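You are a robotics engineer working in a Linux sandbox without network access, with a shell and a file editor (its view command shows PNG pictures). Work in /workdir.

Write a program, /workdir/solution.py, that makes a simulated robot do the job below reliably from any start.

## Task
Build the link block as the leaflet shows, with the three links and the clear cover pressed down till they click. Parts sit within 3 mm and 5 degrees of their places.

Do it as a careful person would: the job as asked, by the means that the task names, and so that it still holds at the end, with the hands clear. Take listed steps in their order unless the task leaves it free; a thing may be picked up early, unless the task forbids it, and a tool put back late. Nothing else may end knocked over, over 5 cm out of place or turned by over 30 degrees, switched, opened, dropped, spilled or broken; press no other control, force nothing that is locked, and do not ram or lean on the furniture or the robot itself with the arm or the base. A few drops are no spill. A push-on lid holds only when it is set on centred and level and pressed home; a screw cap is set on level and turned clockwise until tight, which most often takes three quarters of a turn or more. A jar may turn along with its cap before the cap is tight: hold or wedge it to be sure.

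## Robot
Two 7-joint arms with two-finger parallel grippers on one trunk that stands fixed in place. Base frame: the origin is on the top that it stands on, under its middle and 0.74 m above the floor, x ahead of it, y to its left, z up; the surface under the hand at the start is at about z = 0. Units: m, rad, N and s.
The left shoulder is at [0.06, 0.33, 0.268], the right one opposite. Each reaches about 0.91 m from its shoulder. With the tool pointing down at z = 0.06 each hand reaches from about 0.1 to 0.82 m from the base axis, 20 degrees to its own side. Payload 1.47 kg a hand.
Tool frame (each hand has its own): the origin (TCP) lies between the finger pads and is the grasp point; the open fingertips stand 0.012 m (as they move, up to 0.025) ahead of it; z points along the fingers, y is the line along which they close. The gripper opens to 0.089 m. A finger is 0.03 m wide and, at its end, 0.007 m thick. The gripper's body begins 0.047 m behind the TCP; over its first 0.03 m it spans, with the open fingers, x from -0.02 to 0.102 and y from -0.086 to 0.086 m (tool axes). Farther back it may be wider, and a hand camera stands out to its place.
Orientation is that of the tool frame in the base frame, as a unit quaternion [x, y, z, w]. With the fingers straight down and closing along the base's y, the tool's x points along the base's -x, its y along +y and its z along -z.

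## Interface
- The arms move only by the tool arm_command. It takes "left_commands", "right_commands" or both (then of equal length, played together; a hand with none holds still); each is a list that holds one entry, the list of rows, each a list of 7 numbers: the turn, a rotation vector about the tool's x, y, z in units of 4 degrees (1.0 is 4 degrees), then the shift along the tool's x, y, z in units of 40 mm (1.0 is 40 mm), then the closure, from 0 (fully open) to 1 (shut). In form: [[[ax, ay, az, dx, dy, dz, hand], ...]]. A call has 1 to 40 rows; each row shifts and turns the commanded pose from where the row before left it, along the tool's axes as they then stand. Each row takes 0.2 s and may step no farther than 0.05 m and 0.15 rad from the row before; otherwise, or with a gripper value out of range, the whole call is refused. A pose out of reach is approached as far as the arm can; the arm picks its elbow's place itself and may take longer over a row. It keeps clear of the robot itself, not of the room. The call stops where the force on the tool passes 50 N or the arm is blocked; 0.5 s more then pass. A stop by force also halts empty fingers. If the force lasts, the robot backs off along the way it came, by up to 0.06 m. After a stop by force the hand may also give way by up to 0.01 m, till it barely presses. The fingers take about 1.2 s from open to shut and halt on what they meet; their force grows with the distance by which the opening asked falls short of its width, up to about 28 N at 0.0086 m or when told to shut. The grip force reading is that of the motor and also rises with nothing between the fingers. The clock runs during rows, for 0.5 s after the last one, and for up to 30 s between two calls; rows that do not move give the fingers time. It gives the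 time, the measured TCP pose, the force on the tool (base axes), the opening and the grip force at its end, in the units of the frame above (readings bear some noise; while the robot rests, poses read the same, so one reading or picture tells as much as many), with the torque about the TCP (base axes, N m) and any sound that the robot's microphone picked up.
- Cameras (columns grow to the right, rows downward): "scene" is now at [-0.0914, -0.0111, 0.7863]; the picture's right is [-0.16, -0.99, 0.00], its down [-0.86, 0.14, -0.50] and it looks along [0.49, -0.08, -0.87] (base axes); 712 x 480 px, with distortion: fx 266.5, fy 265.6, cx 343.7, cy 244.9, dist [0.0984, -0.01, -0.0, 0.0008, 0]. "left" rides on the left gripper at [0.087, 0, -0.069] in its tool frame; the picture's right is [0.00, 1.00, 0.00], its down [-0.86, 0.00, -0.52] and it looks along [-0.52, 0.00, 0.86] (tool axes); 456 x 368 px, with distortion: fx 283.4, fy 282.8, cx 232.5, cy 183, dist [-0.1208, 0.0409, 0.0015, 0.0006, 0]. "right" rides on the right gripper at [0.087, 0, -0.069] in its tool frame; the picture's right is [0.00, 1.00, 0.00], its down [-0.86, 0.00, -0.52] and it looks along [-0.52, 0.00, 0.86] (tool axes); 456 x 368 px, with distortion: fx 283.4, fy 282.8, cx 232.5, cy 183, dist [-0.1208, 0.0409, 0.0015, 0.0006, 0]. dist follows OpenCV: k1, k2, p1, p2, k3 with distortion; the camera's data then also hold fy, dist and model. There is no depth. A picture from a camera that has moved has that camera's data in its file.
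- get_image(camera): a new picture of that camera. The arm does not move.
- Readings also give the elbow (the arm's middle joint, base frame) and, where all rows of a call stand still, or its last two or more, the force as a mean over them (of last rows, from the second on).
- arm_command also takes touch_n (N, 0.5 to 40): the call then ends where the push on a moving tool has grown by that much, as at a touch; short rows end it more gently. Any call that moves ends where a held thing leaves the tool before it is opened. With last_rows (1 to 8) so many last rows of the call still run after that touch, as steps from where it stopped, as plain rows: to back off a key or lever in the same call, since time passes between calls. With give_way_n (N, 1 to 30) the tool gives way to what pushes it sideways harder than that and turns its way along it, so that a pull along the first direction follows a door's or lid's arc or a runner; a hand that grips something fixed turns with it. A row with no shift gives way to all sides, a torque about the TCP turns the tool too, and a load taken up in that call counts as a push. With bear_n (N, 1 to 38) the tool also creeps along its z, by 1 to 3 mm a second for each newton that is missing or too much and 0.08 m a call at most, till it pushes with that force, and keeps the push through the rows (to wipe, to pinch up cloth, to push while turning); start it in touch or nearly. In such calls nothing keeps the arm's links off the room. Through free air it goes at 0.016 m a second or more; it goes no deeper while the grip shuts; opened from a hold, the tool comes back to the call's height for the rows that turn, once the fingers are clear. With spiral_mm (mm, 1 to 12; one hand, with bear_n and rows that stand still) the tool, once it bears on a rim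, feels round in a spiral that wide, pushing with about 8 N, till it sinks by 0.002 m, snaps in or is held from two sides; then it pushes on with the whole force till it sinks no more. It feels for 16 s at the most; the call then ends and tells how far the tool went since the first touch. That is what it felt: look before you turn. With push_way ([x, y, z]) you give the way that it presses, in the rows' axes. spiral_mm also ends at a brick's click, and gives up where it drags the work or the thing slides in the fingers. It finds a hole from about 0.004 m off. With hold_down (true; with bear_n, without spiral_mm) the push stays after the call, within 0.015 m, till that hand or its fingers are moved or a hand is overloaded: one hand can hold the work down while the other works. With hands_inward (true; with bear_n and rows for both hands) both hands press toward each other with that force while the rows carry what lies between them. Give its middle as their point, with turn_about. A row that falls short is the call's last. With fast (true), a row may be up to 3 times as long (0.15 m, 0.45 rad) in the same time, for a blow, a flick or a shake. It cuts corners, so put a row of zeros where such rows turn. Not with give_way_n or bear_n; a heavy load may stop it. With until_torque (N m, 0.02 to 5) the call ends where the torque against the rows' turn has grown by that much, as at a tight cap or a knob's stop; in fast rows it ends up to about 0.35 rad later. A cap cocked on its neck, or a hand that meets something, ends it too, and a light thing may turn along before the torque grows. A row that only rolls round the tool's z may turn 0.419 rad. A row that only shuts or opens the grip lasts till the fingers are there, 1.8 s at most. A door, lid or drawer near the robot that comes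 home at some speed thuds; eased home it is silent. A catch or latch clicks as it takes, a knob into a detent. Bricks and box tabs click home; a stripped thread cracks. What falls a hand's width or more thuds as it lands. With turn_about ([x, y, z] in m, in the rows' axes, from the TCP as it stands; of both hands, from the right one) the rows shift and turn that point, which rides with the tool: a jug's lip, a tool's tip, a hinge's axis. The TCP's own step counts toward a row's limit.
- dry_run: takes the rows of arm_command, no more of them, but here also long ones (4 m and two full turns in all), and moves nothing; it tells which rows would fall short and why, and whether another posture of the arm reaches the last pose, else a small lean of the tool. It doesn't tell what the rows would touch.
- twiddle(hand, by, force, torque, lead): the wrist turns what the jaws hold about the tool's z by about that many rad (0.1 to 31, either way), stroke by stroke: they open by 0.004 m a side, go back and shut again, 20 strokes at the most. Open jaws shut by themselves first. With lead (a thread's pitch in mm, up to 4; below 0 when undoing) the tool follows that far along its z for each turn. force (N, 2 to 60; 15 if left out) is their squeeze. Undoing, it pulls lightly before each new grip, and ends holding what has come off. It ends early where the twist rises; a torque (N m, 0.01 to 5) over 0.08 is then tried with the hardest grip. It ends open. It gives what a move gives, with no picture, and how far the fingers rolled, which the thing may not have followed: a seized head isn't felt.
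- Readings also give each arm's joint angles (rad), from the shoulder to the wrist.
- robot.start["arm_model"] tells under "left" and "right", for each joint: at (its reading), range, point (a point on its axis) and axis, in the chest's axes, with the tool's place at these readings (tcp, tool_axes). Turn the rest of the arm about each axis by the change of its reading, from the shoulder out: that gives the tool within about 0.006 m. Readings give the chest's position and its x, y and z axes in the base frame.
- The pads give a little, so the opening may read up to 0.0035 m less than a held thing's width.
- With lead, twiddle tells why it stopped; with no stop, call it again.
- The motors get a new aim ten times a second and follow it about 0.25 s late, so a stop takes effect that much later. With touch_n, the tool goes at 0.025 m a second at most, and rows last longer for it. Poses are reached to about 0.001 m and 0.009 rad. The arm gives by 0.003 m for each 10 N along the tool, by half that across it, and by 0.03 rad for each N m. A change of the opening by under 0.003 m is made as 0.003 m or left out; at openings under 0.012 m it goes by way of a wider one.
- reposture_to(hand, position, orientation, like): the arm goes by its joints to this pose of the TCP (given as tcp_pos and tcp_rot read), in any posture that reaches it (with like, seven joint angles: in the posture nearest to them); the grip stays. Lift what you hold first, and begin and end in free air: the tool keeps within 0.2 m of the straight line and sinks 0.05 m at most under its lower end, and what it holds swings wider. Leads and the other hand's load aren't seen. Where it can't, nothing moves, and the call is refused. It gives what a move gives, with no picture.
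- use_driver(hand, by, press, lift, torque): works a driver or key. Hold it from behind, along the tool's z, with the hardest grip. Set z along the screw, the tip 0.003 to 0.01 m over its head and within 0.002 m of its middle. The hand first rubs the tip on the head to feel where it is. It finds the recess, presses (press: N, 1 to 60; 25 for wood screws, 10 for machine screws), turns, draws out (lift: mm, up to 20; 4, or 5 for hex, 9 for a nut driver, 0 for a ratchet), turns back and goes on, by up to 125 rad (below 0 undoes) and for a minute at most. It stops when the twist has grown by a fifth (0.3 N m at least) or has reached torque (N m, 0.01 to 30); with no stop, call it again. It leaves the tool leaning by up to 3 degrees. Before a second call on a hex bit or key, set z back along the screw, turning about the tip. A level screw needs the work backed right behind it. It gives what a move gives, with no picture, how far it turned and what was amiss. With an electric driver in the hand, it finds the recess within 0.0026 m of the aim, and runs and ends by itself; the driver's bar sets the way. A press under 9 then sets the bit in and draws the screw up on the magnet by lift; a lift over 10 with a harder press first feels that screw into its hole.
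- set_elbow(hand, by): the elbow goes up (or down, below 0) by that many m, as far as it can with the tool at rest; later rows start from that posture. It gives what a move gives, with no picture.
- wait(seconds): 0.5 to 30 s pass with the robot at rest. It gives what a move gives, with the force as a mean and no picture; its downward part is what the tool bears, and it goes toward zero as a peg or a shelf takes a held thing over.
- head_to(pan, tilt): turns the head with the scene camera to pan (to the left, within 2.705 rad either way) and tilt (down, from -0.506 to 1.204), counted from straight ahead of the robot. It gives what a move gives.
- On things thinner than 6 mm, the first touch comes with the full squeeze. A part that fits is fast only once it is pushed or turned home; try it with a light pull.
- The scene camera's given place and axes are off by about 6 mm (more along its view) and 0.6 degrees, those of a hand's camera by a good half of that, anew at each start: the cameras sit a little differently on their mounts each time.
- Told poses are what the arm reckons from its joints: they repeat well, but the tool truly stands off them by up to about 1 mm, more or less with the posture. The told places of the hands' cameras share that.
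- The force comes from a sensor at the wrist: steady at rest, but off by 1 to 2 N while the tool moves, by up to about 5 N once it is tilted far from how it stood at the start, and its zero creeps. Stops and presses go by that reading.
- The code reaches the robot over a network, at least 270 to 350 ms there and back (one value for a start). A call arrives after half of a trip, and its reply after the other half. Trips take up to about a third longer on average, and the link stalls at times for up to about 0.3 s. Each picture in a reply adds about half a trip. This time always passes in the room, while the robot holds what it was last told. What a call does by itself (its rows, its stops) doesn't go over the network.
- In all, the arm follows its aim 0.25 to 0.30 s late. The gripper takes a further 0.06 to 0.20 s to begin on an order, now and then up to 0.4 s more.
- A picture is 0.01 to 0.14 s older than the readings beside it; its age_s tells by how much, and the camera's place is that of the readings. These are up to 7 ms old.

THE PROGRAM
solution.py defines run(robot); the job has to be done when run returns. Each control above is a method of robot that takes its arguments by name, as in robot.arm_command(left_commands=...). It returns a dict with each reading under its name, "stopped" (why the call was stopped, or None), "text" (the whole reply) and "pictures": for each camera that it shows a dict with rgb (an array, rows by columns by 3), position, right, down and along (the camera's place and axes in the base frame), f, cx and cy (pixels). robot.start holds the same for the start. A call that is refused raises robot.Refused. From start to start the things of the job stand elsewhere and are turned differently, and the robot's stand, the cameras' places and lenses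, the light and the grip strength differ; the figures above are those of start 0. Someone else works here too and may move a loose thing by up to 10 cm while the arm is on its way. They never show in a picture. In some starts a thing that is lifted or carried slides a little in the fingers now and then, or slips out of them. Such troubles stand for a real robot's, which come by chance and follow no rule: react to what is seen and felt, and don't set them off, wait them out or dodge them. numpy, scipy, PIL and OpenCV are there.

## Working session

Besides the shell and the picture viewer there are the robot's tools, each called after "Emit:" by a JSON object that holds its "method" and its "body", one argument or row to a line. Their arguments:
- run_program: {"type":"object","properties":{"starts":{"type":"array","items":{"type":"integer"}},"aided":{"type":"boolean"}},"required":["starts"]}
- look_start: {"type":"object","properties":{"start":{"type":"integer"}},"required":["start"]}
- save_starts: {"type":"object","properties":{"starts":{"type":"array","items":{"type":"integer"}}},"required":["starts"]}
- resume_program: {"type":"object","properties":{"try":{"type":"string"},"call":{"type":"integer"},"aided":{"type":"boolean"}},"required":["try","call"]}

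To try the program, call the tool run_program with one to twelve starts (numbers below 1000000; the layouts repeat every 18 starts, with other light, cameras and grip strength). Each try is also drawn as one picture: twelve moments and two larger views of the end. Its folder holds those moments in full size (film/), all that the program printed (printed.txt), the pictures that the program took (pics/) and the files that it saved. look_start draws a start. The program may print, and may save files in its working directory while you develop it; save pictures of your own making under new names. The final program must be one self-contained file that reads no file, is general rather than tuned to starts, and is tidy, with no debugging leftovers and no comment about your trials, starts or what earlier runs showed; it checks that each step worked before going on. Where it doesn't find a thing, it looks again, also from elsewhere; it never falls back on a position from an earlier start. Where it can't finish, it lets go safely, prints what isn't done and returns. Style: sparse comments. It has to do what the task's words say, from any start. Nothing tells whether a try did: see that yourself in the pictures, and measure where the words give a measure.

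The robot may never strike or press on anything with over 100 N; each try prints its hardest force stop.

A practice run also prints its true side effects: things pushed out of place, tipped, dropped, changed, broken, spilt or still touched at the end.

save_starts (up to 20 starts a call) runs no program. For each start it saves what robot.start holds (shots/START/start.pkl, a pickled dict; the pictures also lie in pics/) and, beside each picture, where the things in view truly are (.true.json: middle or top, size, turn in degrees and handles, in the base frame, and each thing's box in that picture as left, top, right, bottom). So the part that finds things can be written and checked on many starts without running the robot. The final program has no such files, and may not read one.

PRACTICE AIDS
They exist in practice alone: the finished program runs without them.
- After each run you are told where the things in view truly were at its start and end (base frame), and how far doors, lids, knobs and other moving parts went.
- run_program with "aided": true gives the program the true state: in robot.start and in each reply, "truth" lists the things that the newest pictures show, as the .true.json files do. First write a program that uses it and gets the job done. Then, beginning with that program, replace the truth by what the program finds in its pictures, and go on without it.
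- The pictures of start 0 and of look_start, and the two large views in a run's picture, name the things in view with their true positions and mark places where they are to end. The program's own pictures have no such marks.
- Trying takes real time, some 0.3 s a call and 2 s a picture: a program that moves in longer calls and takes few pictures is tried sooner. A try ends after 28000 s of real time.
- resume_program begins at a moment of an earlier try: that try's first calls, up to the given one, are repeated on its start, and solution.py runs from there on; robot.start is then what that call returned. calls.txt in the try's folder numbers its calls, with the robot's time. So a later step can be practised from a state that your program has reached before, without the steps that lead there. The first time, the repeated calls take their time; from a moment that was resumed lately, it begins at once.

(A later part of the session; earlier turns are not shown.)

```bash
cd /workdir; cat dev/p1_geom.py dev/p0_dev.py dev/p2_vision.py
```

```text
"""Builds the link block: six fork terminals, three links, two barriers and the clear cover."""
import contextlib
import itertools
import math

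import cv2
import numpy as np
from scipy import ndimage
from scipy.spatial import ConvexHull
from scipy.spatial.transform import Rotation

MM = 0.001
UP = np.array([0.0, 0.0, 1.0])


class Trouble(Exception):
    """A step did not work."""


class NoWay(Trouble):
    """The arm has no clear way to a pose."""


# ---------------------------------------------------------------- poses

def shift(x=0.0, y=0.0, z=0.0):
    pose = np.eye(4)
    pose[:3, 3] = x, y, z
    return pose


def spin(vector):
    pose = np.eye(4)
    pose[:3, :3] = cv2.Rodrigues(np.asarray(vector, float))[0]
    return pose


def turn(axis, degrees):
    return spin(np.eye(3)["xyz".index(axis)] * math.radians(degrees))


def flat(x, y, z, degrees):
    return shift(x, y, z) @ turn("z", degrees)


def pointing_down(position, yaw=0.0, lean=0.0):
    """Tool pose; the camera faces along yaw, and lean swings the fingers that way too."""
    return flat(*position, yaw) @ turn("y", 180 - lean)


def raised(pose, height):
    return shift(z=height) @ pose


def backed(pose, distance):
    return pose @ shift(z=-distance)


def inverse(pose):
    out = np.eye(4)
    out[:3, :3] = pose[:3, :3].T
    out[:3, 3] = -pose[:3, :3].T @ pose[:3, 3]
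    return out


def apply(pose, points):
    return np.asarray(points) @ pose[:3, :3].T + pose[:3, 3]


def rotvec(pose):
    return Rotation.from_matrix(pose[..., :3, :3]).as_rotvec()


def heading(vector):
    return math.degrees(math.atan2(vector[1], vector[0]))


def wrap(angle, period=360.0):
    return (angle + period / 2) % period - period / 2


def angle_between(a, b):
    return math.degrees(math.acos(np.clip(np.dot(a, b), -1, 1)))


def gap(a, b):
    """Distance (m) and angle (degrees) between two poses."""
    return np.linalg.norm(a[:3, 3] - b[:3, 3]), math.degrees(np.linalg.norm(rotvec(inverse(a) @ b)))


def unit(vectors):
    return vectors / np.maximum(np.linalg.norm(vectors, axis=-1, keepdims=True), 1e-12)


def moved_planes(pose, planes):
    return planes @ inverse(pose)


# ---------------------------------------------------------------- shapes

class Solid:
    """A convex body, given by its corners in mm."""

    def __init__(self, corners, colour=None):
        self.corners = np.array(corners, float) * MM
        self.colour = colour
        hull = ConvexHull(self.corners)
        self.planes = hull.equations[np.unique(hull.equations.round(6) + 0.0, axis=0, return_index=True)[1]]
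        self.edges = []
        for i, others in enumerate(hull.neighbors):
            for j in others[others > i]:
                normals = hull.equations[[i, j], :3]
                if normals[0] @ normals[1] < 0.9999:
                    ends = sorted(set(hull.simplices[i]) & set(hull.simplices[j]))
                    self.edges.append((*self.corners[ends], *normals))


def box(x, y, z, colour=None):
    spans = [span if isinstance(span, tuple) else (-span, span) for span in (x, y, z)]
    return Solid(list(itertools.product(*spans)), colour)


def ring(x, y, z, radius, count=24):
    angles = np.arange(count) * 2 * math.pi / count
    return [(x + radius * math.cos(a), y + radius * math.sin(a), z) for a in angles]


def rectangle(x, y, z, half_x, half_y):
    return [(x + i * half_x, y + j * half_y, z) for i, j in ((-1, -1), (1, -1), (1, 1), (-1, 1))]


import pickle, re, time, sys
np.set_printoptions(precision=1, suppress=True, linewidth=250)
_NOTES = None
_STATE = dict(n=0, t=0.0)
def note(*a):
    global _NOTES
    if _NOTES is None: _NOTES = open('notes.txt', 'w')
    print('%d/%.0f' % (_STATE['n'], _STATE['t']), *[round(float(x), 2) if isinstance(x, np.floating) else x for x in a], file=_NOTES, flush=True)
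def fixstr(F): return f'{F[:3,3]*1000} {np.round(np.degrees(rotvec(F)),2).tolist()}'
def delta(a, b, axes=np.eye(4)):
    R = axes[:3, :3]
    d = (b[:3, 3] - a[:3, 3]) @ R * 1000; r = np.degrees(rotvec(b @ inverse(a))) @ R
    return '(%.1f %.1f %.1f|%.1f %.1f %.1f)' % (*d, *r)
def tail(r): return ' | '.join(l for l in r['text'].split('\n') if l and not re.match(r'(left_|right_|chest|head|time_s|left joints|right joints)', l))[:300]
class Logged:
    def __init__(self, robot):
        self._r, self.start, self.Refused = robot, robot.start, robot.Refused
        self._f = open('log.txt', 'w'); self._p = open('replies.pkl', 'wb'); self._h = 'left'
        pickle.dump(('start', {}, dict(robot.start)), self._p)
    def __getattr__(self, name):
        def call(**kw):
            short = {k: (f'{len(v[0])} rows sum {np.round(np.sum(v[0], 0)[:6], 2).tolist()} c={v[0][-1][6]:.2f}' if k.endswith('commands') else np.round(v, 2).tolist() if isinstance(v, list) else v) for k, v in kw.items()}
            _STATE['n'] += 1
            try: r = getattr(self._r, name)(**kw)
            except self.Refused as e:
                print(_STATE['n'], name, short, 'REFUSED', e, file=self._f, flush=True); pickle.dump((name, kw, str(e)), self._p); self._p.flush(); raise
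            pickle.dump((name, kw, dict(r)), self._p); self._p.flush()
            _STATE['t'] = r.get('time_s', _STATE['t'])
            h = self._h = kw.get('hand') or ('left' if 'left_commands' in kw else 'right' if 'right_commands' in kw else self._h)
            st = f"t={r['time_s']:.1f} {np.array(r[h + '_tcp_pos']) * 1000} q{np.round(r[h + '_joint angles'], 2).tolist()} w={r[h + '_gripper_width'] * 1000:.1f} F{np.array(r[h + '_ft_force'])}" if 'left_tcp_pos' in r else ''
            print(_STATE['n'], name, short, st, tail(r) if name != 'get_image' else '', file=self._f, flush=True)
            return r
        return call

import os
def HOOK(*starts): return any(os.getcwd().endswith('start%d' % n) for n in starts)


# ---------------------------------------------------------------- the things

class Kind:
    """What one sort of thing looks like: convex solids, and marks drawn on upward faces."""

    def __init__(self, name, solids, step, marks=(), clear=False):
        self.name, self.solids, self.clear = name, solids, clear
        self.corners = np.vstack([solid.corners for solid in solids])
        self.low, self.high = self.corners.min(0), self.corners.max(0)
        self.middle = (self.low + self.high) / 2
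        self.radius = np.linalg.norm(self.high - self.middle)
        plain = len(solids) == 1 and len(solids[0].planes) == 6
        self.block = (solids[0] if plain else box(*zip(self.low / MM, self.high / MM))).planes
        spans = [np.linspace(a, b, math.ceil((b - a) / 0.022) + 1) for a, b in zip(self.low, self.high)]
        self.filling = np.array([(*point, 0.002) for point in itertools.product(*spans)])
        edges = [edge for solid in solids for edge in solid.edges]
        for mark in marks:
            mark = np.array(mark) * MM
            edges += [(a, b, UP, -UP) for a, b in zip(mark, np.roll(mark, 1, 0))]
        samples = []
        for a, b, first, second in edges:
            count = max(1, round(np.linalg.norm(b - a) / MM / step))
            samples += [(a + (b - a) * (i + 0.5) / count, unit(b - a), first, second) for i in range(count)]
        self.points, self.tangents, self.first, self.second = np.array(samples).transpose(1, 0, 2)
        self.sharp = (self.first * self.second).sum(1) < 0.85


def prong(side):
    outline = ((1.6, 36), (8.2, 36), (8.2, 50), (6.3, 50), (1.6, 45.3))
    return Solid([(x, side * y, z) for x in (-6, 6) for y, z in outline], "gold")


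def cylinder(radius, bottom, top, colour):
    return Solid(ring(0, 0, bottom, radius) + ring(0, 0, top, radius), colour)


HOLES = [(x, y) for y in (22, -22) for x in (-52, 0, 52)]
TERMINAL = Kind("terminal", [cylinder(7, 0.4, 34, "gold"), box(7, 8.2, (34, 36), "gold"), prong(1), prong(-1)], 1.8)
LINK = Kind("link", [box(1.5, 31, (0, 20), "copper"), box(6.8, 21.8, (18.2, 35.8), "red")], 1.6)
BARRIER = Kind("barrier", [box(2, 34, (0, 74), "blue")], 1.4)
KNOB = Kind("knob", [cylinder(13.3, 91.5, 104.3, "dark")], 4, clear=True)
COVER = Kind("cover", [box(83.1, 43.1, (0, 84)), *KNOB.solids], 4, clear=True)
OPENINGS = [ring(x, y, 28, 7.87, 12) for x, y in HOLES] + [rectangle(x, 0, 28, 2.25, 34.6) for x in (-26, 26)]
BASE = Kind("base", [box(97.4, 51.6, (0, 8.5), "white"), box(80, 40, (8.5, 28), "brown")], 4, OPENINGS)
BOARD = Kind("board", [box(130, 100, (0, 18), "dark")], 8)
LEAFLET = Kind("leaflet", [Solid(rectangle(0, 0, 0, 210, 97) + rectangle(0, 0, 265, 210, 2), "white")], 12)
PILLAR = Kind("pillar", [Solid(ring(0, 0, 0, 64, 12) + ring(0, 0, 260, 60, 12), "white")], 50)


def assembly(fitted):
    """The base and the parts in it as one kind of thing."""
    solids = [Solid(apply(seat, solid.corners) / MM, solid.colour) for kind, seat in fitted for solid in kind.solids]
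    return Kind("base", BASE.solids + solids, 4, OPENINGS)


class Thing:
    def __init__(self, kind, pose):
        self.kind, self.pose = kind, pose

    @property
    def middle(self):
        return apply(self.pose, self.kind.middle)

    @property
    def block(self):
        return moved_planes(self.pose, self.kind.block)

    def bodies(self):
        """The planes of its opaque solids."""
        return [moved_planes(self.pose, solid.planes) for solid in self.kind.solids if solid.colour]


def hidden(eye, points, bodies, margin):
    """Which points lie behind or inside convex bodies that are grown by the margin."""
    out = np.zeros(len(points), bool)
    for planes in bodies:
        distance = planes[:, :3] @ eye + planes[:, 3] - margin
        rate = (points - eye) @ planes[:, :3].T
        at = -distance / np.where(abs(rate) < 1e-12, 1e-12, rate)
        out |= np.where(rate < 0, at, 0).max(1) < np.where(rate < 0, 1, at).min(1).clip(max=1)
    return out


# ---------------------------------------------------------------- pictures

def finger_solids(width):
    half, tip = width / 2 / MM, fingertip(width) / MM
    solids = []
    for side in (-1, 1):
        pad = [(x, half + y, tip - z) for x in (-15, 15) for y in (0, 7) for z in (0, 42)]
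        back = [(x, half + y, tip - z) for x in (-8, 8) for y in (7, 12.5) for z in (7, 42)]
        lever = [(x, y, z) for x in (-18, 18)
                 for y, z in ((half + 1, tip - 42), (half + 19, tip - 36), (46 + 0.9 * half, tip - 72), (62, -75),
                              (6, -50))]
        solids += [Solid(np.array(corners) * (1, side, 1)) for corners in (pad, back, lever)]
    return solids


def sample(image, pixels):
    pixels = pixels.astype(np.float32)
    return cv2.remap(image, pixels[..., 0], pixels[..., 1], cv2.INTER_LINEAR)


def ramp(value, zero, one):
    return np.clip((value - zero) / (one - zero), 0, 1)


def colour_maps(rgb):
    """How much each pixel looks like each colour, with the green mat as the reference."""
    level = np.log(rgb + 8)
    red, blue, light = level[..., 0] - level[..., 1], level[..., 2] - level[..., 1], level.max(2)
    mat = (red < -0.1) & (blue < -0.04) & (blue > -0.35) & (light > 4)
    if mat.mean() < 0.03:
        red, blue, light = red + 0.16, blue + 0.19, light - 4.85
    else:
        red, blue, light = (channel - np.median(channel[mat]) for channel in (red, blue, light))
    warmth = red + 0.45 * blue
    white = ramp(np.hypot(red - 0.21, blue - 0.08), 0.2, 0.12) * ramp(light, 0, 0.25)
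    glare = white * ramp(light, 0.3, 0.5)
    return {
        "gold": np.maximum(ramp(blue, -0.03, -0.18) * ramp(red, 0.08, 0.16) * ramp(warmth, 0.48, 0.36), 0.5 * glare),
        "red": ramp(red, 0.5, 0.66) * ramp(blue, -0.18, -0.08),
        "copper": np.maximum(ramp(warmth, 0.22, 0.38) * ramp(blue, 0.02, -0.08), 0.8 * glare),
        "blue": ramp(blue, 0.24, 0.36),
        "brown": ramp(red, 0.22, 0.29) * ramp(red, 0.72, 0.6) * ramp(blue, -0.15, -0.05),
        "dark": ramp(np.hypot(red - 0.17, blue - 0.15), 0.13, 0.08) * ramp(light, 0.15, -0.05),
        "white": white}


class View:
    """One picture of a hand's camera."""

    def __init__(self, picture, arm):
        self.arm, self.tool = arm, arm.pose
        self.told = shift(*picture["position"])
        self.told[:3, :3] = Rotation.from_matrix(
            np.array([picture[axis] for axis in ("right", "down", "along")]).T).as_matrix()
        self.focal = np.array([picture["f"], picture.get("fy", picture["f"])])
        self.centre = np.array([picture["cx"], picture["cy"]])
        self.distortion = [*picture.get("dist", ()), 0, 0, 0, 0, 0][:5]
        self.rgb = cv2.GaussianBlur(np.asarray(picture["rgb"], np.float32), (0, 0), 0.6)
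        self.colours = colour_maps(self.rgb)
        self.size = np.array(self.rgb.shape[1::-1])
        self.hand = finger_solids(arm.width)
        self.fingers = [moved_planes(arm.pose, solid.planes) for solid in self.hand]
        if gap(arm.pose, arm.other.pose)[0] < 0.25:
            self.fingers += [moved_planes(arm.other.pose, solid.planes) for solid in finger_solids(arm.other.width)]

    @property
    def pose(self):
        return self.told @ self.arm.camera_fix

    def project(self, points):
        local = apply(inverse(self.pose), points)
        depth = np.maximum(local[..., 2], 1e-6)
        x, y = local[..., 0] / depth, local[..., 1] / depth
        k1, k2, p1, p2, k3 = self.distortion
        r2 = np.minimum(x * x + y * y, 2.0)
        scale = 1 + r2 * (k1 + r2 * (k2 + r2 * k3))
        bent = np.stack([x * scale + 2 * p1 * x * y + p2 * (r2 + 2 * x * x),
                         y * scale + p1 * (r2 + 2 * y * y) + 2 * p2 * x * y], -1)
        return np.where(r2[..., None] < 2, bent * self.focal + self.centre, -999.0)

    def inside(self, pixels, border=0):
        return ((pixels > border) & (pixels < self.size - 1 - border)).all(-1)

    def sight(self, things):
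        """A mask of the pixels that neither the fingers, nor a yellow cloth, nor the things cover."""
        yellow = (self.colours["gold"] > 0.6).astype(np.uint8)
        blobs = ndimage.label(yellow)[0]
        wide = cv2.distanceTransform(yellow, cv2.DIST_L2, 3) > 0.017 * self.focal[0] / self.told[2, 3]
        mask = (~np.isin(blobs, blobs[wide])).astype(np.float32)
        shapes = [(self.tool, solid) for solid in self.hand]
        shapes += [(thing.pose, solid) for thing in things for solid in thing.kind.solids if solid.colour]
        for pose, solid in shapes:
            ends = np.array([edge[:2] for edge in solid.edges])
            pixels = self.project(apply(pose, np.linspace(ends[:, 0], ends[:, 1], 24).reshape(-1, 3)))
            pixels = pixels[pixels[:, 0] > -999]
            if len(pixels) > 2:
                cv2.fillConvexPoly(mask, cv2.convexHull(pixels.round().astype(np.int32)), 0)
        return cv2.erode(mask, np.ones((5, 5)))

    def edges(self, thing, bodies, reach):
        """Points on the thing's visible edges, their pixel rates, and the picture's edges across each."""
        kind, eye = thing.kind, self.pose[:3, 3]
        sight = unit(apply(inverse(thing.pose), eye) - kind.points)
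        first, second = (kind.first * sight).sum(1), (kind.second * sight).sum(1)
        facing = np.minimum(first, second) > 0.12
        if kind.clear:
            facing |= (np.maximum(first, second) < -0.12) & (kind.points[:, 2] < 0.09)
        use = np.flatnonzero((first * second < 0) | kind.sharp & facing)
        points = apply(thing.pose, kind.points[use])
        pixels = self.project(points)
        keep = self.inside(pixels, reach + 2)
        keep[keep] = ~(hidden(eye, points[keep], thing.bodies(), -0.2 * MM)
                       | hidden(eye, points[keep], bodies, MM) | hidden(eye, points[keep], self.fingers, 1.5 * MM))
        points, pixels, use = points[keep], pixels[keep], use[keep]
        steps = np.arange(-reach - 1, reach + 1.1, 0.5)
        if not len(points):
            return points, points, *np.zeros((2, 0, len(steps) - 4))
        rates = (self.project(points[:, None] + 1e-5 * np.eye(3)) - pixels[:, None]) / 1e-5
        along = unit(np.einsum("nij,ni->nj", rates, kind.tangents[use] @ thing.pose[:3, :3].T))
        across = along[:, ::-1] * (1, -1)
        rays = pixels[:, None] + steps[:, None] * across[:, None]
        profile = sum(sample(self.rgb, rays + side * along[:, None]) for side in (-1.2, 0, 1.2)) / 3
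        slope = np.linalg.norm(profile[:, 2:] - profile[:, :-2], axis=2)
        before, middle, after = slope[:, :-2], slope[:, 1:-1], slope[:, 2:]
        peak = (middle > before) & (middle >= after)
        offsets = steps[2:-2] + 0.25 * (before - after) / np.where(peak, before + after - 2 * middle, np.inf)
        faint = (1.5 + 0.012 * profile[:, 2:-2].mean(2)) * (1 if kind.clear else 2.5)
        strength = peak * middle ** 2 / (middle ** 2 + faint ** 2) * np.sqrt(middle / (middle.max(1, keepdims=True) + 1e-6))
        return points, np.einsum("nij,nj->ni", rates, across), offsets, strength


def bodies_near(thing, things):
    return [planes for other in things if other is not thing
            and np.linalg.norm(other.middle - thing.middle) < other.kind.radius + thing.kind.radius + 0.1
            for planes in other.bodies()]


def support(thing, views, others=(), both_ways=False):
    """The share of the thing's edge points that meet an edge in the pictures;
    with both_ways, the lesser share of those that fix it along its x and along its y."""
    bodies = bodies_near(thing, others)
    found = [view.edges(thing, bodies, 2)[1:] for view in views]
    rates, offsets, strength = (np.vstack(column) for column in zip(*found))
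    hits = (strength * np.exp(-0.5 * (offsets / 0.8) ** 2)).max(1, initial=0)
    weights = (unit(rates) @ thing.pose[:3, :2]) ** 2 if both_ways else np.ones((len(hits), 1))
    return (hits @ weights / (weights.sum(0) + 1)).min()


def refine(things, views, spread, reaches=(4, 2, 1.5), others=(), axes=np.eye(3), lens=None):
    """Fits things to the pictures' edges. Spread (mm, degrees) tells how far each may move along and about the axes;
    lens tells the same for the views' camera."""
    spreads = np.array([spread] * len(things) + [lens or [0] * 6], float) * np.repeat([MM, math.pi / 180], 3)
    free = np.flatnonzero(spreads)
    stiffness = np.diag(spreads.ravel()[free] ** -2.0)
    total = np.zeros(len(free))
    for reach in reaches:
        rows, offsets, strengths = [], [], []
        for index, thing in enumerate(things):
            bodies = bodies_near(thing, [*things, *others])
            for view in views:
                points, rates, offset, strength = view.edges(thing, bodies, math.ceil(reach + 1))
                row = np.zeros((len(points), *spreads.shape))
                row[:, index] = np.hstack([rates @ axes, np.cross(points - thing.middle, rates) @ axes])
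                camera = view.pose
                row[:, -1] = -np.hstack([rates @ camera[:3, :3], np.cross(points - camera[:3, 3], rates) @ camera[:3, :3]])
                rows.append(row.reshape(len(points), spreads.size)[:, free])
                offsets.append(offset)
                strengths.append(strength)
        rows, offsets, strengths = np.vstack(rows), np.vstack(offsets), np.vstack(strengths)
        step = np.zeros(len(free))
        for width in np.geomspace(0.7, 0.35, 10) * reach:
            weights = strengths * np.exp(-0.5 * ((offsets - (rows @ step)[:, None]) / width) ** 2)
            weights /= weights.sum(1, keepdims=True) + 0.15
            normal = rows.T @ (rows * weights.sum(1)[:, None]) / 4 + stiffness
            step = np.linalg.solve(normal, rows.T @ (weights * offsets).sum(1) / 4 - stiffness @ total)
        total += step
        steps = np.zeros(spreads.shape)
        steps.flat[free] = step
        for thing, move in zip(things, steps):
            middle = thing.middle
            thing.pose = shift(*middle + axes @ move[:3]) @ spin(axes @ move[3:]) @ shift(*-middle) @ thing.pose
        if lens:
            views[0].arm.camera_fix = views[0].arm.camera_fix @ shift(*steps[-1, :3]) @ spin(steps[-1, 3:])
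```

```bash
cd /workdir; cat dev/p3_find.py dev/p4_arm.py
```

```text
# ---------------------------------------------------------------- finding things

TABLE = (0.04, -0.66), (0.66, 0.56)


def cloud(xs, ys, zs):
    spans = [span if isinstance(span, tuple) else sorted({-span, span}) for span in (xs, ys, zs)]
    return list(itertools.product(*spans))


# Where each sort of thing has a colour (weights above 0) and where it has not.
TEMPLATES = {
    TERMINAL: [("gold", 0.5, cloud(3, 3, (6, 16, 27))), ("gold", 0.5, cloud(4, 5, (38, 46))),
               ("gold", -0.5, ring(0, 0, 10, 16, 6) + ring(0, 0, 42, 17, 6))],
    LINK: [("red", 0.85, cloud(3.5, (-18, -6, 6, 18), (22, 32))), ("copper", 0.25, cloud(0, (-27, -9, 9, 27), (4, 14))),
           ("red", -0.6, cloud(13, 10, (27,)) + cloud(0, 28, (30,)) + cloud(0, 10, (11, 43)))],
    BARRIER: [("blue", 1.0, cloud(0, (-30, -10, 10, 30), (20, 45, 70))),
              ("blue", -0.5, cloud(8, 20, (72,)) + cloud(0, 41, (30, 66)) + cloud(0, 20, (82,)))],
    BASE: [("brown", 0.6, cloud((-73, -38, -13, 13, 38, 73), (-34, 0, 34), (28,))),
           ("white", 0.4, cloud(90, (-25, 0, 25), (8,)) + cloud((-60, -20, 20, 60), 47, (8,))),
           ("brown", -0.5, cloud(88, (-25, 0, 25), (28,)) + cloud((-60, -20, 20, 60), 48, (28,)))],
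    BOARD: [("dark", 1.0, cloud(124, (-80, -30, 30, 80), (18,)) + cloud((-110, -55, 0, 55, 110), (-94, 0, 94), (18,))),
            ("dark", -0.8, cloud(138, (-80, -30, 30, 80), (12,)) + cloud((-110, -55, 0, 55, 110), 108, (12,)))],
    LEAFLET: [("white", 1.0, cloud((-200, -100, 0, 100, 200), (-94,), (8,)) + cloud((-200, 0, 200), (-80,), (48,))),
              ("white", -0.8, cloud((-200, -100, 0, 100, 200), (-108,), (0,)) + cloud(222, (-90, -80), (32,)))],
    COVER: [("lengthwise", 0.6, cloud((-72, -48, -24, 0, 24, 48, 72), 43, (0, 84))),
            ("crosswise", 0.4, cloud(83, (-33, -11, 11, 33), (0, 84))),
            ("upward", 0.4, cloud(83, 43, (10, 31, 53, 74)))]}

# The ways in which each can rest: its tilt, how far it is sunk into a board, and the turn after which it looks alike.
RESTS = {
    TERMINAL: [(turn("x", 0), 0, 15), (turn("x", 0), 14, 15), (turn("y", 90), 0, 360), (turn("x", 180), 0, 15)],
    LINK: [(turn("y", 0), 0, 180), (turn("y", 0), 14, 180), (turn("y", 90), 0, 360), (turn("y", 180), 0, 180)],
    BARRIER: [(turn("y", 0), 14, 180), (turn("y", 0), 0, 180), (turn("y", 90), 0, 180)],
    COVER: [(turn("x", 90), 0, 180), (turn("x", 0), 0, 180), (turn("y", 90), 0, 180), (turn("x", 169), 0, 360),
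            (turn("x", 79), 0, 360), (turn("y", 10) @ turn("x", 90), 0, 360)]}

SURE = {TERMINAL: 0.9, LINK: 0.85, BARRIER: 1.0, COVER: 1.15, BASE: 0.35, BOARD: 0.45, LEAFLET: 0.35}


class Scan:
    """What all views show on level slices over the table."""

    def __init__(self, views, cell, border, known):
        self.views, self.cell, self.border = views, cell, math.ceil(border / cell) + 1
        spans = [np.arange(low - self.border * cell, high + self.border * cell, cell) for low, high in zip(*TABLE)]
        self.grid = np.stack(np.meshgrid(*spans, indexing="ij"), -1)
        self.places = self.cut(self.grid)
        self.masks = [view.sight(known) for view in views]
        self.slices = {}

    def cut(self, image, i=0, j=0):
        return image[self.border + i:image.shape[0] - self.border + i, self.border + j:image.shape[1] - self.border + j]

    def slice(self, colour, level):
        """The mean of a colour over the views; with no colour, the edges' direction as a doubled angle."""
        if (colour, level) not in self.slices:
            points = np.dstack([self.grid, np.full(self.grid.shape[:2], level * self.cell)])
            total, count = 0, 0.3 if colour else 1.0
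            for view, mask in zip(self.views, self.masks):
                pixels = view.project(points)
                seen = sample(mask, pixels)
                if colour:
                    total = total + seen * sample(view.colours[colour], pixels)
                else:
                    seen = cv2.erode(seen, np.ones((3, 3)))
                    image = sample(view.rgb, pixels)
                    slope = cv2.Sobel(image, -1, 0, 1) + 1j * cv2.Sobel(image, -1, 1, 0)
                    total = total - seen * (slope ** 2).sum(2) / ((abs(slope) ** 2).sum(2) + 1200)
                count = count + seen
            self.slices[colour, level] = total / count
        return self.slices[colour, level]

    def score(self, template, pose):
        total = np.zeros(self.places.shape[:2], np.float32)
        for colour, weight, points in template:
            factor = weight / len(points)
            if colour in DIRECTIONS:
                x, y, z = pose[:3, DIRECTIONS.index(colour)]
                if abs(z) > 0.5:
                    continue
                colour, factor = None, factor * complex(x, -y) ** 2
            cells = np.round(apply(pose, np.array(points) * MM) / self.cell).astype(int)
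            total += (factor * sum(self.cut(self.slice(colour, k), i, j) for i, j, k in cells)).real
        return total


DIRECTIONS = "lengthwise", "crosswise", "upward"


def ground_levels(places, known):
    """The heights that a thing may rest on, each with the places where it is found."""
    levels = {0: np.ones(places.shape[:2], bool)}
    for thing in known:
        if thing.kind in (BOARD, BASE):
            local = abs((places - thing.pose[:2, 3]) @ thing.pose[:2, :2]) - thing.kind.high[:2]
            top = round(thing.kind.high[2] / MM)
            levels[0] &= local.max(-1) > -0.01
            levels[top] = levels.get(top, False) | (local.max(-1) < 0.008)
    return levels


def guesses(kind, views, known, count):
    """Rough poses from the template, the best first."""
    cell = float(np.clip(kind.radius / 14, 0.003, 0.006 if kind is not COVER else 0.0035))
    scan = Scan(views, cell, kind.radius + 0.025, [thing for thing in known if thing.kind is not BOARD])
    found = []
    for tilt, sunk, span in RESTS.get(kind, [(np.eye(4), 0, 360 if kind is LEAFLET else 180)]):
        rest = tilt @ shift(*-kind.middle)
        rest = raised(rest, -apply(rest, kind.corners)[:, 2].min())
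        yaws = np.linspace(0, span, math.ceil(math.radians(span) * kind.radius / cell / 1.5), endpoint=False)
        for level, allowed in ground_levels(scan.places, known if kind in RESTS else []).items():
            if sunk and level != 18 or level and kind is COVER and span > 180 or not allowed.any():
                continue
            poses = [flat(0, 0, (level - sunk) * MM, yaw) @ rest for yaw in yaws]
            scores = np.array([scan.score(TEMPLATES[kind], pose) for pose in poses]) * allowed
            best = scores.max(0)
            peaks = (best == ndimage.maximum_filter(best, int(0.8 * kind.radius / cell))) & (best > 0.05)
            found += [(best[i, j], shift(*scan.places[i, j]) @ poses[scores[:, i, j].argmax()])
                      for i, j in np.argwhere(peaks)]
    found.sort(key=lambda entry: -entry[0])
    return found[:count]


def colour_match(thing, views, others=()):
    """How well the colours at the thing's place fit its template."""
    bodies, total = bodies_near(thing, others), 0.0
    for colour, weight, points in TEMPLATES[thing.kind]:
        points, values = apply(thing.pose, np.array(points) * MM), []
        for view in views:
            pixels = view.project(points)
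            seen = view.inside(pixels) & ~hidden(view.pose[:3, 3], points, bodies + view.fingers, MM)
            values += list(sample(view.colours[colour], pixels[None])[0][seen])
        total += weight * sum(values) / (len(values) + 0.1 * len(points))
    return total


def turned(pose, point, rotation):
    return pose @ shift(*point) @ rotation @ shift(*-np.array(point))


def variants(kind, pose):
    """The poses that the template cannot tell from this one."""
    if kind is TERMINAL and abs(pose[2, 2]) > 0.7:
        return [pose @ turn("z", angle) for angle in range(0, 180, 30)]
    if kind is TERMINAL:
        return [turned(pose, kind.middle, turn("x", flip) @ turn("z", angle)) for flip in (0, 180) for angle in (0, 90)]
    if kind is COVER:
        ends = (0, 90, 180, 270) if abs(pose[2, 0]) < 0.7 else (0, 180)
        return [turned(pose, (0, 0, 0.0425), turn("x", angle)) for angle in ends]
    return [pose]


def quality(thing, views, others=()):
    if thing.kind is COVER:
        return 1.6 * support(thing, views, others) + 0.8 * support(Thing(KNOB, thing.pose), views, others)
    return support(thing, views, others) + colour_match(thing, views, others)


def best_fit(kind, starts, views, spread, others, measure=quality):
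    """The score and the pose of the best fit from several first poses."""
    fits = []
    for pose in starts:
        thing = Thing(kind, pose)
        refine([thing], views, spread, (7, 4, 2, 1.5), others)
        fits.append((measure(thing, views, others), thing.pose))
    return max(fits, key=lambda fit: fit[0])


def around(pose, step):
    return [shift(x, y) @ pose for x, y in ((0, 0), (step, 0), (-step, 0), (0, step), (0, -step))]


def settle(kind, pose, views, others):
    """The best fit near a rough pose; it leans only where that clearly fits better."""
    fits = []
    for variant in variants(kind, pose):
        thing = Thing(kind, variant)
        refine([thing], views, (6, 6, 6, 4, 4, 6) if kind is COVER else (5, 5, 0, 0, 0, 15), (5, 3, 1.5), others)
        fits.append((quality(thing, views, others), thing))
    score, thing = max(fits, key=lambda fit: fit[0])
    if len(views) > 2 and kind in RESTS:
        leaning = Thing(kind, thing.pose)
        refine([leaning], views, (4, 4, 4, 8, 8, 8), (4, 3, 1.5), others)
        bonus = quality(leaning, views, others) - (0.0 if kind is COVER else 0.08)
        if bonus > score:
            return bonus, leaning
    return score, thing


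def overlap(first, second):
    """Whether two things would take up the same room."""
    def core(thing):
        return apply(thing.pose, thing.kind.middle + 0.5 * (thing.kind.corners - thing.kind.middle))
    return any((core(a) @ b.block[:, :3].T + b.block[:, 3]).max(1).min() < 0 for a, b in ((first, second), (second, first)))


def find(kind, views, known, count, hints=()):
    """Up to count parts of a kind, the surest first; hints are further poses to try."""
    poses = [pose for _, pose in guesses(kind, views, known, 3 + 5 * count)]
    fits = [settle(kind, pose, views, known) for pose in [*poses, *hints]]
    found, same = [], [thing for thing in known if thing.kind is kind]
    for score, thing in sorted(fits, key=lambda fit: -fit[0]):
        thing.score = score  # DEV
        if score > SURE[kind] and not any(overlap(thing, other) for other in found + same):
            found.append(thing)
    return found[:count]


def find_large(kind, views, known, count):
    found = []
    for score, pose in guesses(kind, views, known, 3 * count):
        thing = Thing(kind, pose)
        thing.score = score  # DEV
        if score > SURE[kind] and not any(overlap(thing, other) for other in found):
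            found.append(thing)
    return found[:count]


def label_contrast(base, views):
    """How much more the base's -y side shows the pale label than its +y side."""
    total = 0.0
    for view, side in itertools.product(views, (-1, 1)):
        eye = view.pose[:3, 3]
        if side * unit(apply(inverse(base.pose), eye) - (0, side * 0.04, 0.017))[1] < 0.25:
            continue
        spots = np.array([-70, -62, -54, 54, 62, 70, *range(-36, 37, 8)])
        points = apply(base.pose, np.array([(x, side * 40, 17) for x in spots]) * MM)
        pixels = view.project(points)
        seen = view.inside(pixels, 2) & ~hidden(eye, points, view.fingers, MM)
        label, plain = seen & (abs(spots) < 42), seen & (abs(spots) > 42)
        if label.sum() > 4 and plain.sum() > 2:
            light = np.log(sample(view.rgb, pixels[None])[0][:, 1] + 8)
            total -= side * (np.median(light[label]) - np.median(light[plain]) - 0.15)
    return total


# ---------------------------------------------------------------- arms

FULL_WIDTH = 0.0888
FOOT_RADIUS = 0.077
SAG = 0.008  # how far a load may slide down between the fingers
WRIST_ROLL = 2.3  # beyond it the wrist is flipped over
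CAMERA_MOUNT = shift(0.087, 0, -0.069) @ turn("y", -31.2) @ turn("z", 90)


def fingertip(width):
    return math.sqrt(0.055 ** 2 - (width / 2 - 0.0092) ** 2) - 0.0295


def hand_spheres(width):
    """Spheres (x, y, z, radius) that fill the gripper; the fingers come first."""
    half, tip = width / 2 / MM, fingertip(width) / MM
    one_side = [(x, half + 3.5, tip - z, 3.7) for x in (-11.7, -4, 4, 11.7) for z in (3.3, 11, 19, 28, 37)]
    one_side += [(x, half + 9, tip - z, 4) for x in (-4.5, 4.5) for z in (11, 20, 30)]
    one_side += [(x, half + 11, tip - 46, 9) for x in (-6, 6)]
    one_side += [(0, half + 24, tip - 58, 10), (0, 46 + 0.6 * half, tip - 70 - 0.15 * half, 13)]
    one_side += [(0, 35, -67, 23), (0, 26, -100, 31)]
    middle = [(0, 0, -68, 23), (0, 0, -100, 33), (0, 0, -140, 44), (-42, 0, -96, 20), (-42, 0, -116, 20),
              (87, 0, -76, 22), (58, 0, -100, 13)]
    return np.array([(x, side * y, z, r) for x, y, z, r in one_side for side in (-1, 1)] + middle) * MM


def clearance(spheres, blocks, floor=0.0):
    """Least room between spheres (..., n, 4) and convex blocks (k, 6, 4) or the floor."""
    room = spheres[..., 2] - floor
    if len(blocks):
        outside = spheres[..., :3] @ blocks[..., :3].reshape(-1, 3).T + blocks[..., 3].ravel()
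        room = np.minimum(room, outside.reshape(*room.shape, -1, 6).max(-1).min(-1))
    return (room - spheres[..., 3]).min(-1)


def carried(poses, spheres):
    poses = np.asarray(poses)
    centres = spheres[:, :3] @ poses[:, :3, :3].transpose(0, 2, 1) + poses[:, None, :3, 3]
    return np.concatenate([centres, np.broadcast_to(spheres[:, 3:], (*centres.shape[:2], 1))], -1)


def sphere_gap(first, second):
    distance = np.linalg.norm(first[..., None, :3] - second[:, :3], axis=-1)
    return (distance - first[..., None, 3] - second[:, 3]).min((-1, -2))


def line(start, end, step=0.045, degrees=8.0, long_way=False):
    """Poses from start to end; the tool rolls about its own axis while that axis swings."""
    relative = inverse(start) @ end
    axis = np.cross(UP, relative[:3, 2])
    swing = unit(axis) * math.atan2(np.linalg.norm(axis), relative[2, 2])
    roll = heading((spin(-swing) @ relative)[:3, 0])
    if long_way:
        roll -= math.copysign(360, roll)
    way = end[:3, 3] - start[:3, 3]
    sweep = math.hypot(roll, math.degrees(np.linalg.norm(swing)))
    count = max(1, math.ceil(np.linalg.norm(way) / step), math.ceil(sweep / degrees))
    return [shift(*way * t) @ start @ spin(swing * t) @ turn("z", roll * t) for t in np.arange(1, count + 1) / count]


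def polyline(poses, **options):
    return [pose for a, b in zip(poses, poses[1:]) for pose in line(a, b, **options)]


def between(first, second):
    return np.linspace(first, second, max(6, int(abs(second - first).max() / 0.06)))
< truncated lines 306-329 >
...f.camera_fix = np.eye(4)
        self.other = None
        self.held = self.grip = None
        self.misses = 0
        self.refused = []
        self.closure = 0.0
        self.heard = ""
        self.read(start)
        self.aim = self.pose
        self.parking = 0.3, 0.57 * self.side, 0.32
        self.parked = self.postures(pointing_down(self.parking))[0]

    def read(self, reply):
        name = self.name
        self.pose = shift(*reply[name + "_tcp_pos"])
        self.pose[:3, :3] = Rotation.from_quat(reply[name + "_tcp_rot"]).as_matrix()
        self.joints = np.array(reply[name + "_joint angles"])
        self.width = reply[name + "_gripper_width"]
        self.force = np.array(reply[name + "_ft_force"])
        self.torque = np.array(reply[name + "_ft_torque"])

    def chain(self, joints):
        """Tool poses, joint points and joint axes for many postures."""
        angles = (np.atleast_2d(joints) - self.zero)[..., None, None]
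        links = np.eye(4) + np.sin(angles) * self.twists + (1 - np.cos(angles)) * (self.twists @ self.twists)
        for i in range(1, 7):
            links[:, i] = links[:, i - 1] @ links[:, i]
        points = (links[..., :3, :3] @ self.points[..., None])[..., 0] + links[..., :3, 3]
        axes = (links[..., :3, :3] @ self.axes[..., None])[..., 0]
        return links[:, 6] @ self.rest, points, axes

    def solve(self, goal, joints, rounds):
        """Moves postures to the goal by least joint motion, as the arm itself does."""
        joints = np.array(joints, float, ndmin=2)
        for left in range(rounds, -1, -1):
            tools, points, axes = self.chain(joints)
            error = np.hstack([goal[:3, 3] - tools[:, :3, 3], rotvec(goal @ tools.transpose(0, 2, 1))])
            reached = abs(error).max(1) < 5e-4
            if reached.all() or not left:
                return joints, reached
            jacobian = np.concatenate([np.cross(axes, tools[:, None, :3, 3] - points), axes], 2)
            square = jacobian.transpose(0, 2, 1) @ jacobian + 2e-5 * np.eye(6)
            step = (jacobian @ np.linalg.solve(square, error[..., None]))[..., 0]
            joints += step * np.minimum(1, 0.5 / np.maximum(abs(step).max(1, keepdims=True), 1e-9))

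    def trace(self, joints, poses):
        """Postures along a path of rows, or None if the arm cannot follow it freely."""
        out = [joints]
        for pose in poses:
            joints, reached = self.solve(pose, joints, 4)
            if not reached[0] or self.slack(joints[0]) < 0.04 or abs(joints[0] - out[-1]).max() > 0.5:
                return None
            out.append(joints[0])
        return np.array(out)

    def slack(self, joints):
        return np.minimum(joints - self.limits[:, 0], self.limits[:, 1] - joints).min(-1)

    def strain(self, joints):
        """How poor postures are: a low elbow, a joint near its end, a straight elbow or wrist."""
        joints = np.atleast_2d(joints)
        elbow = self.chain(joints)[1][:, 3, 2]
        return (8 * np.maximum(0, 0.48 - elbow) + 5 * np.maximum(0, 0.25 - self.slack(joints))
                + 3 * np.maximum(0, 0.9 - joints[:, 3]) + 2 * np.maximum(0, 0.3 - abs(joints[:, 5])))

    def postures(self, goal):
        """Postures that reach the goal, the best first."""
        bearing = math.radians(heading(goal[:2, 3] - self.foot)) * self.axes[0, 2]
        seeds = [(bearing - 0.8 * twist, -0.4, twist, 2.3, roll, bend, 0)
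                 for twist in (-0.9, -0.4, 0, 0.4, 0.9) for roll, bend in ((0, 1), (1.4, 1), (-1.4, 1), (0, -0.5))]
        joints, reached = self.solve(goal, seeds, 18)
        joints[:, 0::2] = wrap(joints[:, 0::2], 2 * math.pi)
        joints = joints[reached & (self.slack(joints) > 0.06)]
        cost = self.strain(joints) + 0.3 * abs(joints[:, 2]) + 0.1 * abs(joints[:, 0])
        return joints[np.argsort(cost)]

    def body(self, joints, width):
        """Spheres of the arm's links and of its hand."""
        tools, points, _ = self.chain(joints)
        shoulder, elbow, wrist, flange = (points[:, i] for i in (1, 3, 4, 6))
        centres = [0.5 * (shoulder + elbow), elbow, 0.7 * elbow + 0.3 * wrist, 0.35 * elbow + 0.65 * wrist, wrist,
                   flange - 0.09 * tools[:, :3, 2], flange - 0.035 * tools[:, :3, 2]]
        radii = np.tile([[0.1], [0.105], [0.085], [0.075], [0.07], [0.055], [0.05]], (len(tools), 1, 1))
        return np.concatenate([np.stack(centres, 1), radii], -1), carried(tools, hand_spheres(width))

    def trunk_room(self, spheres):
        """Room between spheres and both arms' feet and the camera mast."""
        rooms = []
        for centre, radius, top in ((self.foot, FOOT_RADIUS, 0.3), (self.other.foot, FOOT_RADIUS, 0.3),
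                                    ((-0.03, 0.0), 0.075, 0.8)):
            beside = np.linalg.norm(spheres[..., :2] - centre, axis=-1)
            rooms.append(np.hypot(beside, np.maximum(0, spheres[..., 2] - top)) - radius - spheres[..., 3])
        return np.min(rooms, 0).min(-1)

    def fits(self, joints, blocks, margin, width=None, other=None):
        """Whether all postures keep the arm and its load clear; other is the second arm's posture."""
        links, hand = self.body(joints, self.width if width is None else width)
        if self.trunk_room(hand).min() < 0 or self.trunk_room(links[:, 4:]).min() < -0.02:
            return False
        if clearance(links, blocks).min() < 0.01 or clearance(hand, blocks).min() < margin:
            return False
        if other is not None:
            their_links, their_hand = (part[0] for part in self.other.body(other, self.other.width))
            if min(sphere_gap(links, np.vstack([their_links, their_hand])).min(),
                   sphere_gap(hand, their_links).min(), sphere_gap(hand, their_hand).min()) < 0.008:
                return False
        return True

    def send(self, poses, **options):
        """Plays rows through the poses and returns the last reply."""
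        for first in range(0, len(poses), 40):
            rows = []
            for pose in poses[first:first + 40]:
                step = inverse(self.aim) @ pose
                rows.append([*map(float, np.degrees(rotvec(step)) / 4), *map(float, step[:3, 3] / 0.04),
                             self.closure])
                self.aim = pose
            try:
                reply = self.robot.arm_command(**{self.name + "_commands": [rows]}, **options)
            except self.robot.Refused as refusal:
                raise Trouble(f"the {self.name} arm refused a move: {refusal}") from None
            self.take_in(reply, bool(options))
            if reply["stopped"]:
                break
        return reply

    def take_in(self, reply, pressed=False):
        self.read(reply)
        self.other.read(reply)
        self.heard += str(reply.get("heard") or "")
        distance, angle = gap(self.aim, self.pose)
        if pressed or reply["stopped"] or distance > 2 * MM or angle > 1.2:
            self.aim = self.pose

    def follow(self, poses):
        reply = self.send(poses)
        if not reply["stopped"] and 2 * MM < gap(poses[-1], self.pose)[0] < 0.03:
            reply = self.send(line(self.aim, poses[-1]))
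        if reply["stopped"] or gap(poses[-1], self.pose)[0] > 0.012:
            raise Trouble(f"the {self.name} hand did not get where it should: {reply['stopped']}")

    def move(self, *poses, step=0.045):
        self.follow(polyline([self.aim, *poses], step=step))

    def repose(self, joints, goal=None):
        goal = self.chain(joints)[0][0] if goal is None else goal
        try:
            reply = self.robot.reposture_to(
                hand=self.name, position=goal[:3, 3].tolist(), like=joints.tolist(),
                orientation=Rotation.from_matrix(goal[:3, :3]).as_quat().tolist())
        except self.robot.Refused:
            note('REFUSED', self.joints.round(2).tolist(), joints.round(2).tolist())  # DEV
            self.refused += [joints, self.joints] if len(self.refused) > 1 else [joints]
            return False
        self.aim = goal
        self.take_in(reply)
        if reply["stopped"]:
            raise Trouble(f"the {self.name} arm was stopped: {reply['stopped']}")
        return True

    def set_width(self, width):
        self.closure = float(np.clip(1 - width / FULL_WIDTH, 0, 1))
        return self.send([self.aim])

    def feel(self, newtons, *poses):
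        """Goes slowly through the poses from where the tool really is; tells whether it met something."""
        self.aim = self.pose
        return bool(self.send(polyline([self.aim, *poses], step=0.005), touch_n=newtons)["stopped"])

    def press(self, newtons, rows=6, **options):
        """Bears straight down."""
        return self.send([self.aim] * rows, bear_n=newtons, push_way=(-self.aim[2, :3]).tolist(), **options)

    def check_hold(self):
        if self.held and self.width < 0.5 * self.grip.width:
            name, self.held = self.held.kind.name, None
            raise Trouble(f"the {name} has left the fingers")

    def look(self):
        return View(self.robot.get_image(camera=self.name)["pictures"][self.name], self)

    # Travel

    def passable(self, joints, blocks):
        if not self.fits(joints, blocks, 0.008, other=self.other.joints):
            return False
        if not self.held:
            return True
        load = carried(self.chain(joints)[0] @ self.held.pose, self.held.kind.filling)
        return (min(clearance(load, blocks).min(), clearance(load - (0, 0, SAG, 0), blocks).min()) > 0.008
                and self.trunk_room(load).min() > -0.006)

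    def goes_on(self, joints, goal, onward, strain=9.0):
        trace = self.trace(joints, polyline([goal, *onward]))
        return (trace is not None and self.strain(trace).max() < strain
                and self.fits(trace, np.zeros((0, 6, 4)), -1.0))

    def effort(self, poses, blocks, width, alone=True):
        """The strain of following the poses in a good posture; infinite if there is none."""
        for joints in self.postures(poses[0])[:5]:
            trace = self.trace(joints, polyline(poses))
            if trace is not None and self.fits(trace, blocks, -1.0, width, self.other.parked if alone else None):
                return self.strain(trace).max()
        return math.inf

    def row_way(self, goal, onward, blocks):
        """A path of rows to the goal that is clear and ends in a good posture."""
        low = max(self.aim[2, 3], goal[2, 3])
        for height in (None, low, low + 0.04, low + 0.1):
            ends = [pose if height is None else raised(pose, height - pose[2, 3]) for pose in (self.aim, goal)]
            for long_way in (False, True):
                poses = line(*ends, long_way=long_way)
                if ends[0][2, 3] > self.aim[2, 3] + MM:
                    poses = line(self.aim, ends[0]) + poses
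                if ends[1][2, 3] > goal[2, 3] + MM:
                    poses += line(ends[1], goal)
                trace = self.trace(self.joints, poses) if len(poses) < 40 else None
                if trace is None:
                    continue
                limit = max(0.5, self.strain(self.joints)[0] + 0.1) if len(poses) < 8 else 0.5
                if (self.strain(trace[-1])[0] < limit and abs(trace[-1][[0, 2]]).max() < 2.2
                        and self.passable(trace[1:], blocks) and self.goes_on(trace[-1], goal, onward, limit + 0.5)):
                    return poses
        return None

    def swing_ok(self, first, second, blocks):
        """Whether the straight way in joint space is clear and stays near the tool's straight line."""
        if any(min(abs(first - joints).max(), abs(second - joints).max()) < 0.03 for joints in self.refused):
            return False
        joints = between(first, second)
        places = self.chain(joints)[0][:, :3, 3]
        straight = np.linspace(places[0], places[-1], len(places))
        return (np.linalg.norm(places - straight, axis=1).max() < 0.17
                and places[:, 2].min() > min(places[0, 2], places[-1, 2]) - 0.04
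                and self.passable(joints[1:], blocks))

    def lifted(self, joints, blocks):
        """Clear steps up and toward the middle of the arm's range, each with the posture that it leads to."""
        pose = self.chain(joints)[0][0]
        outward = backed(pose, 0.15)[:2, 3] - self.foot
        pull = unit(outward) * (np.clip(np.linalg.norm(outward), 0.28, 0.38) - np.linalg.norm(outward))
        high = max(0.12, 0.34 - pose[2, 3])
        options = [([], joints)]
        for steps in ([(0, 0, 0.06)], [(*pull, 0.03)], [(0, 0, 0.06), (*pull, 0.09)], [(0, 0, 0.11), (*pull, high)]):
            trace = self.trace(joints, polyline([pose] + [shift(*step) @ pose for step in steps]))
            if trace is not None and self.passable(trace[1:], blocks):
                options.append(([shift(*step) for step in steps], trace[-1]))
        return options

    def swing(self, goal, target, blocks):
        """Goes to the target posture: rows out, joint moves across, rows in. False if there is no way."""
        def routes(first, last):
            mean = (first + last) / 2
            high = np.array([mean[0] + 0.8 * mean[2], -0.42, 0, 2.05, 0, 1.45, mean[6]])
            return [first, last], [first, mean, last], [first, high, last]

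        ends = self.lifted(target, blocks)
        for _ in range(5):
            starts = self.lifted(self.joints, blocks)
            pairs = sorted(itertools.product(range(len(starts)), range(len(ends))), key=sum)
            ways = ((starts[i][0], stops, ends[j][0]) for i, j in pairs for stops in routes(starts[i][1], ends[j][1]))
            for out, stops, into in ways:
                if all(self.swing_ok(a, b, blocks) for a, b in zip(stops, stops[1:])):
                    break
            else:
                return False
            if out:
                self.move(*[step @ self.aim for step in out])
            poses = [step @ goal for step in into[::-1]] + [goal]
            if all(self.repose(joints) for joints in stops[1:-1]) and self.repose(stops[-1], poses[0]):
                if into:
                    self.move(*poses[1:])
                return True
        return False

    def travel(self, goal, blocks, onward=()):
        """Goes through free air to the goal, in a posture from which the onward poses can be followed."""
        self.refused = []
        poses = self.row_way(goal, onward, blocks)
        if poses:
            return self.follow(poses)
        postures = self.postures(goal)
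        cost = 0.4 * np.arange(len(postures)) ** 0.5 + 0.3 * abs(postures - self.joints).max(1, initial=0)
        for target in postures[np.argsort(cost + self.strain(postures))][:12]:
            if self.goes_on(target, goal, onward) and self.passable(target, blocks) and self.swing(goal, target, blocks):
                return
        raise NoWay(f"the {self.name} hand finds no clear way")
```

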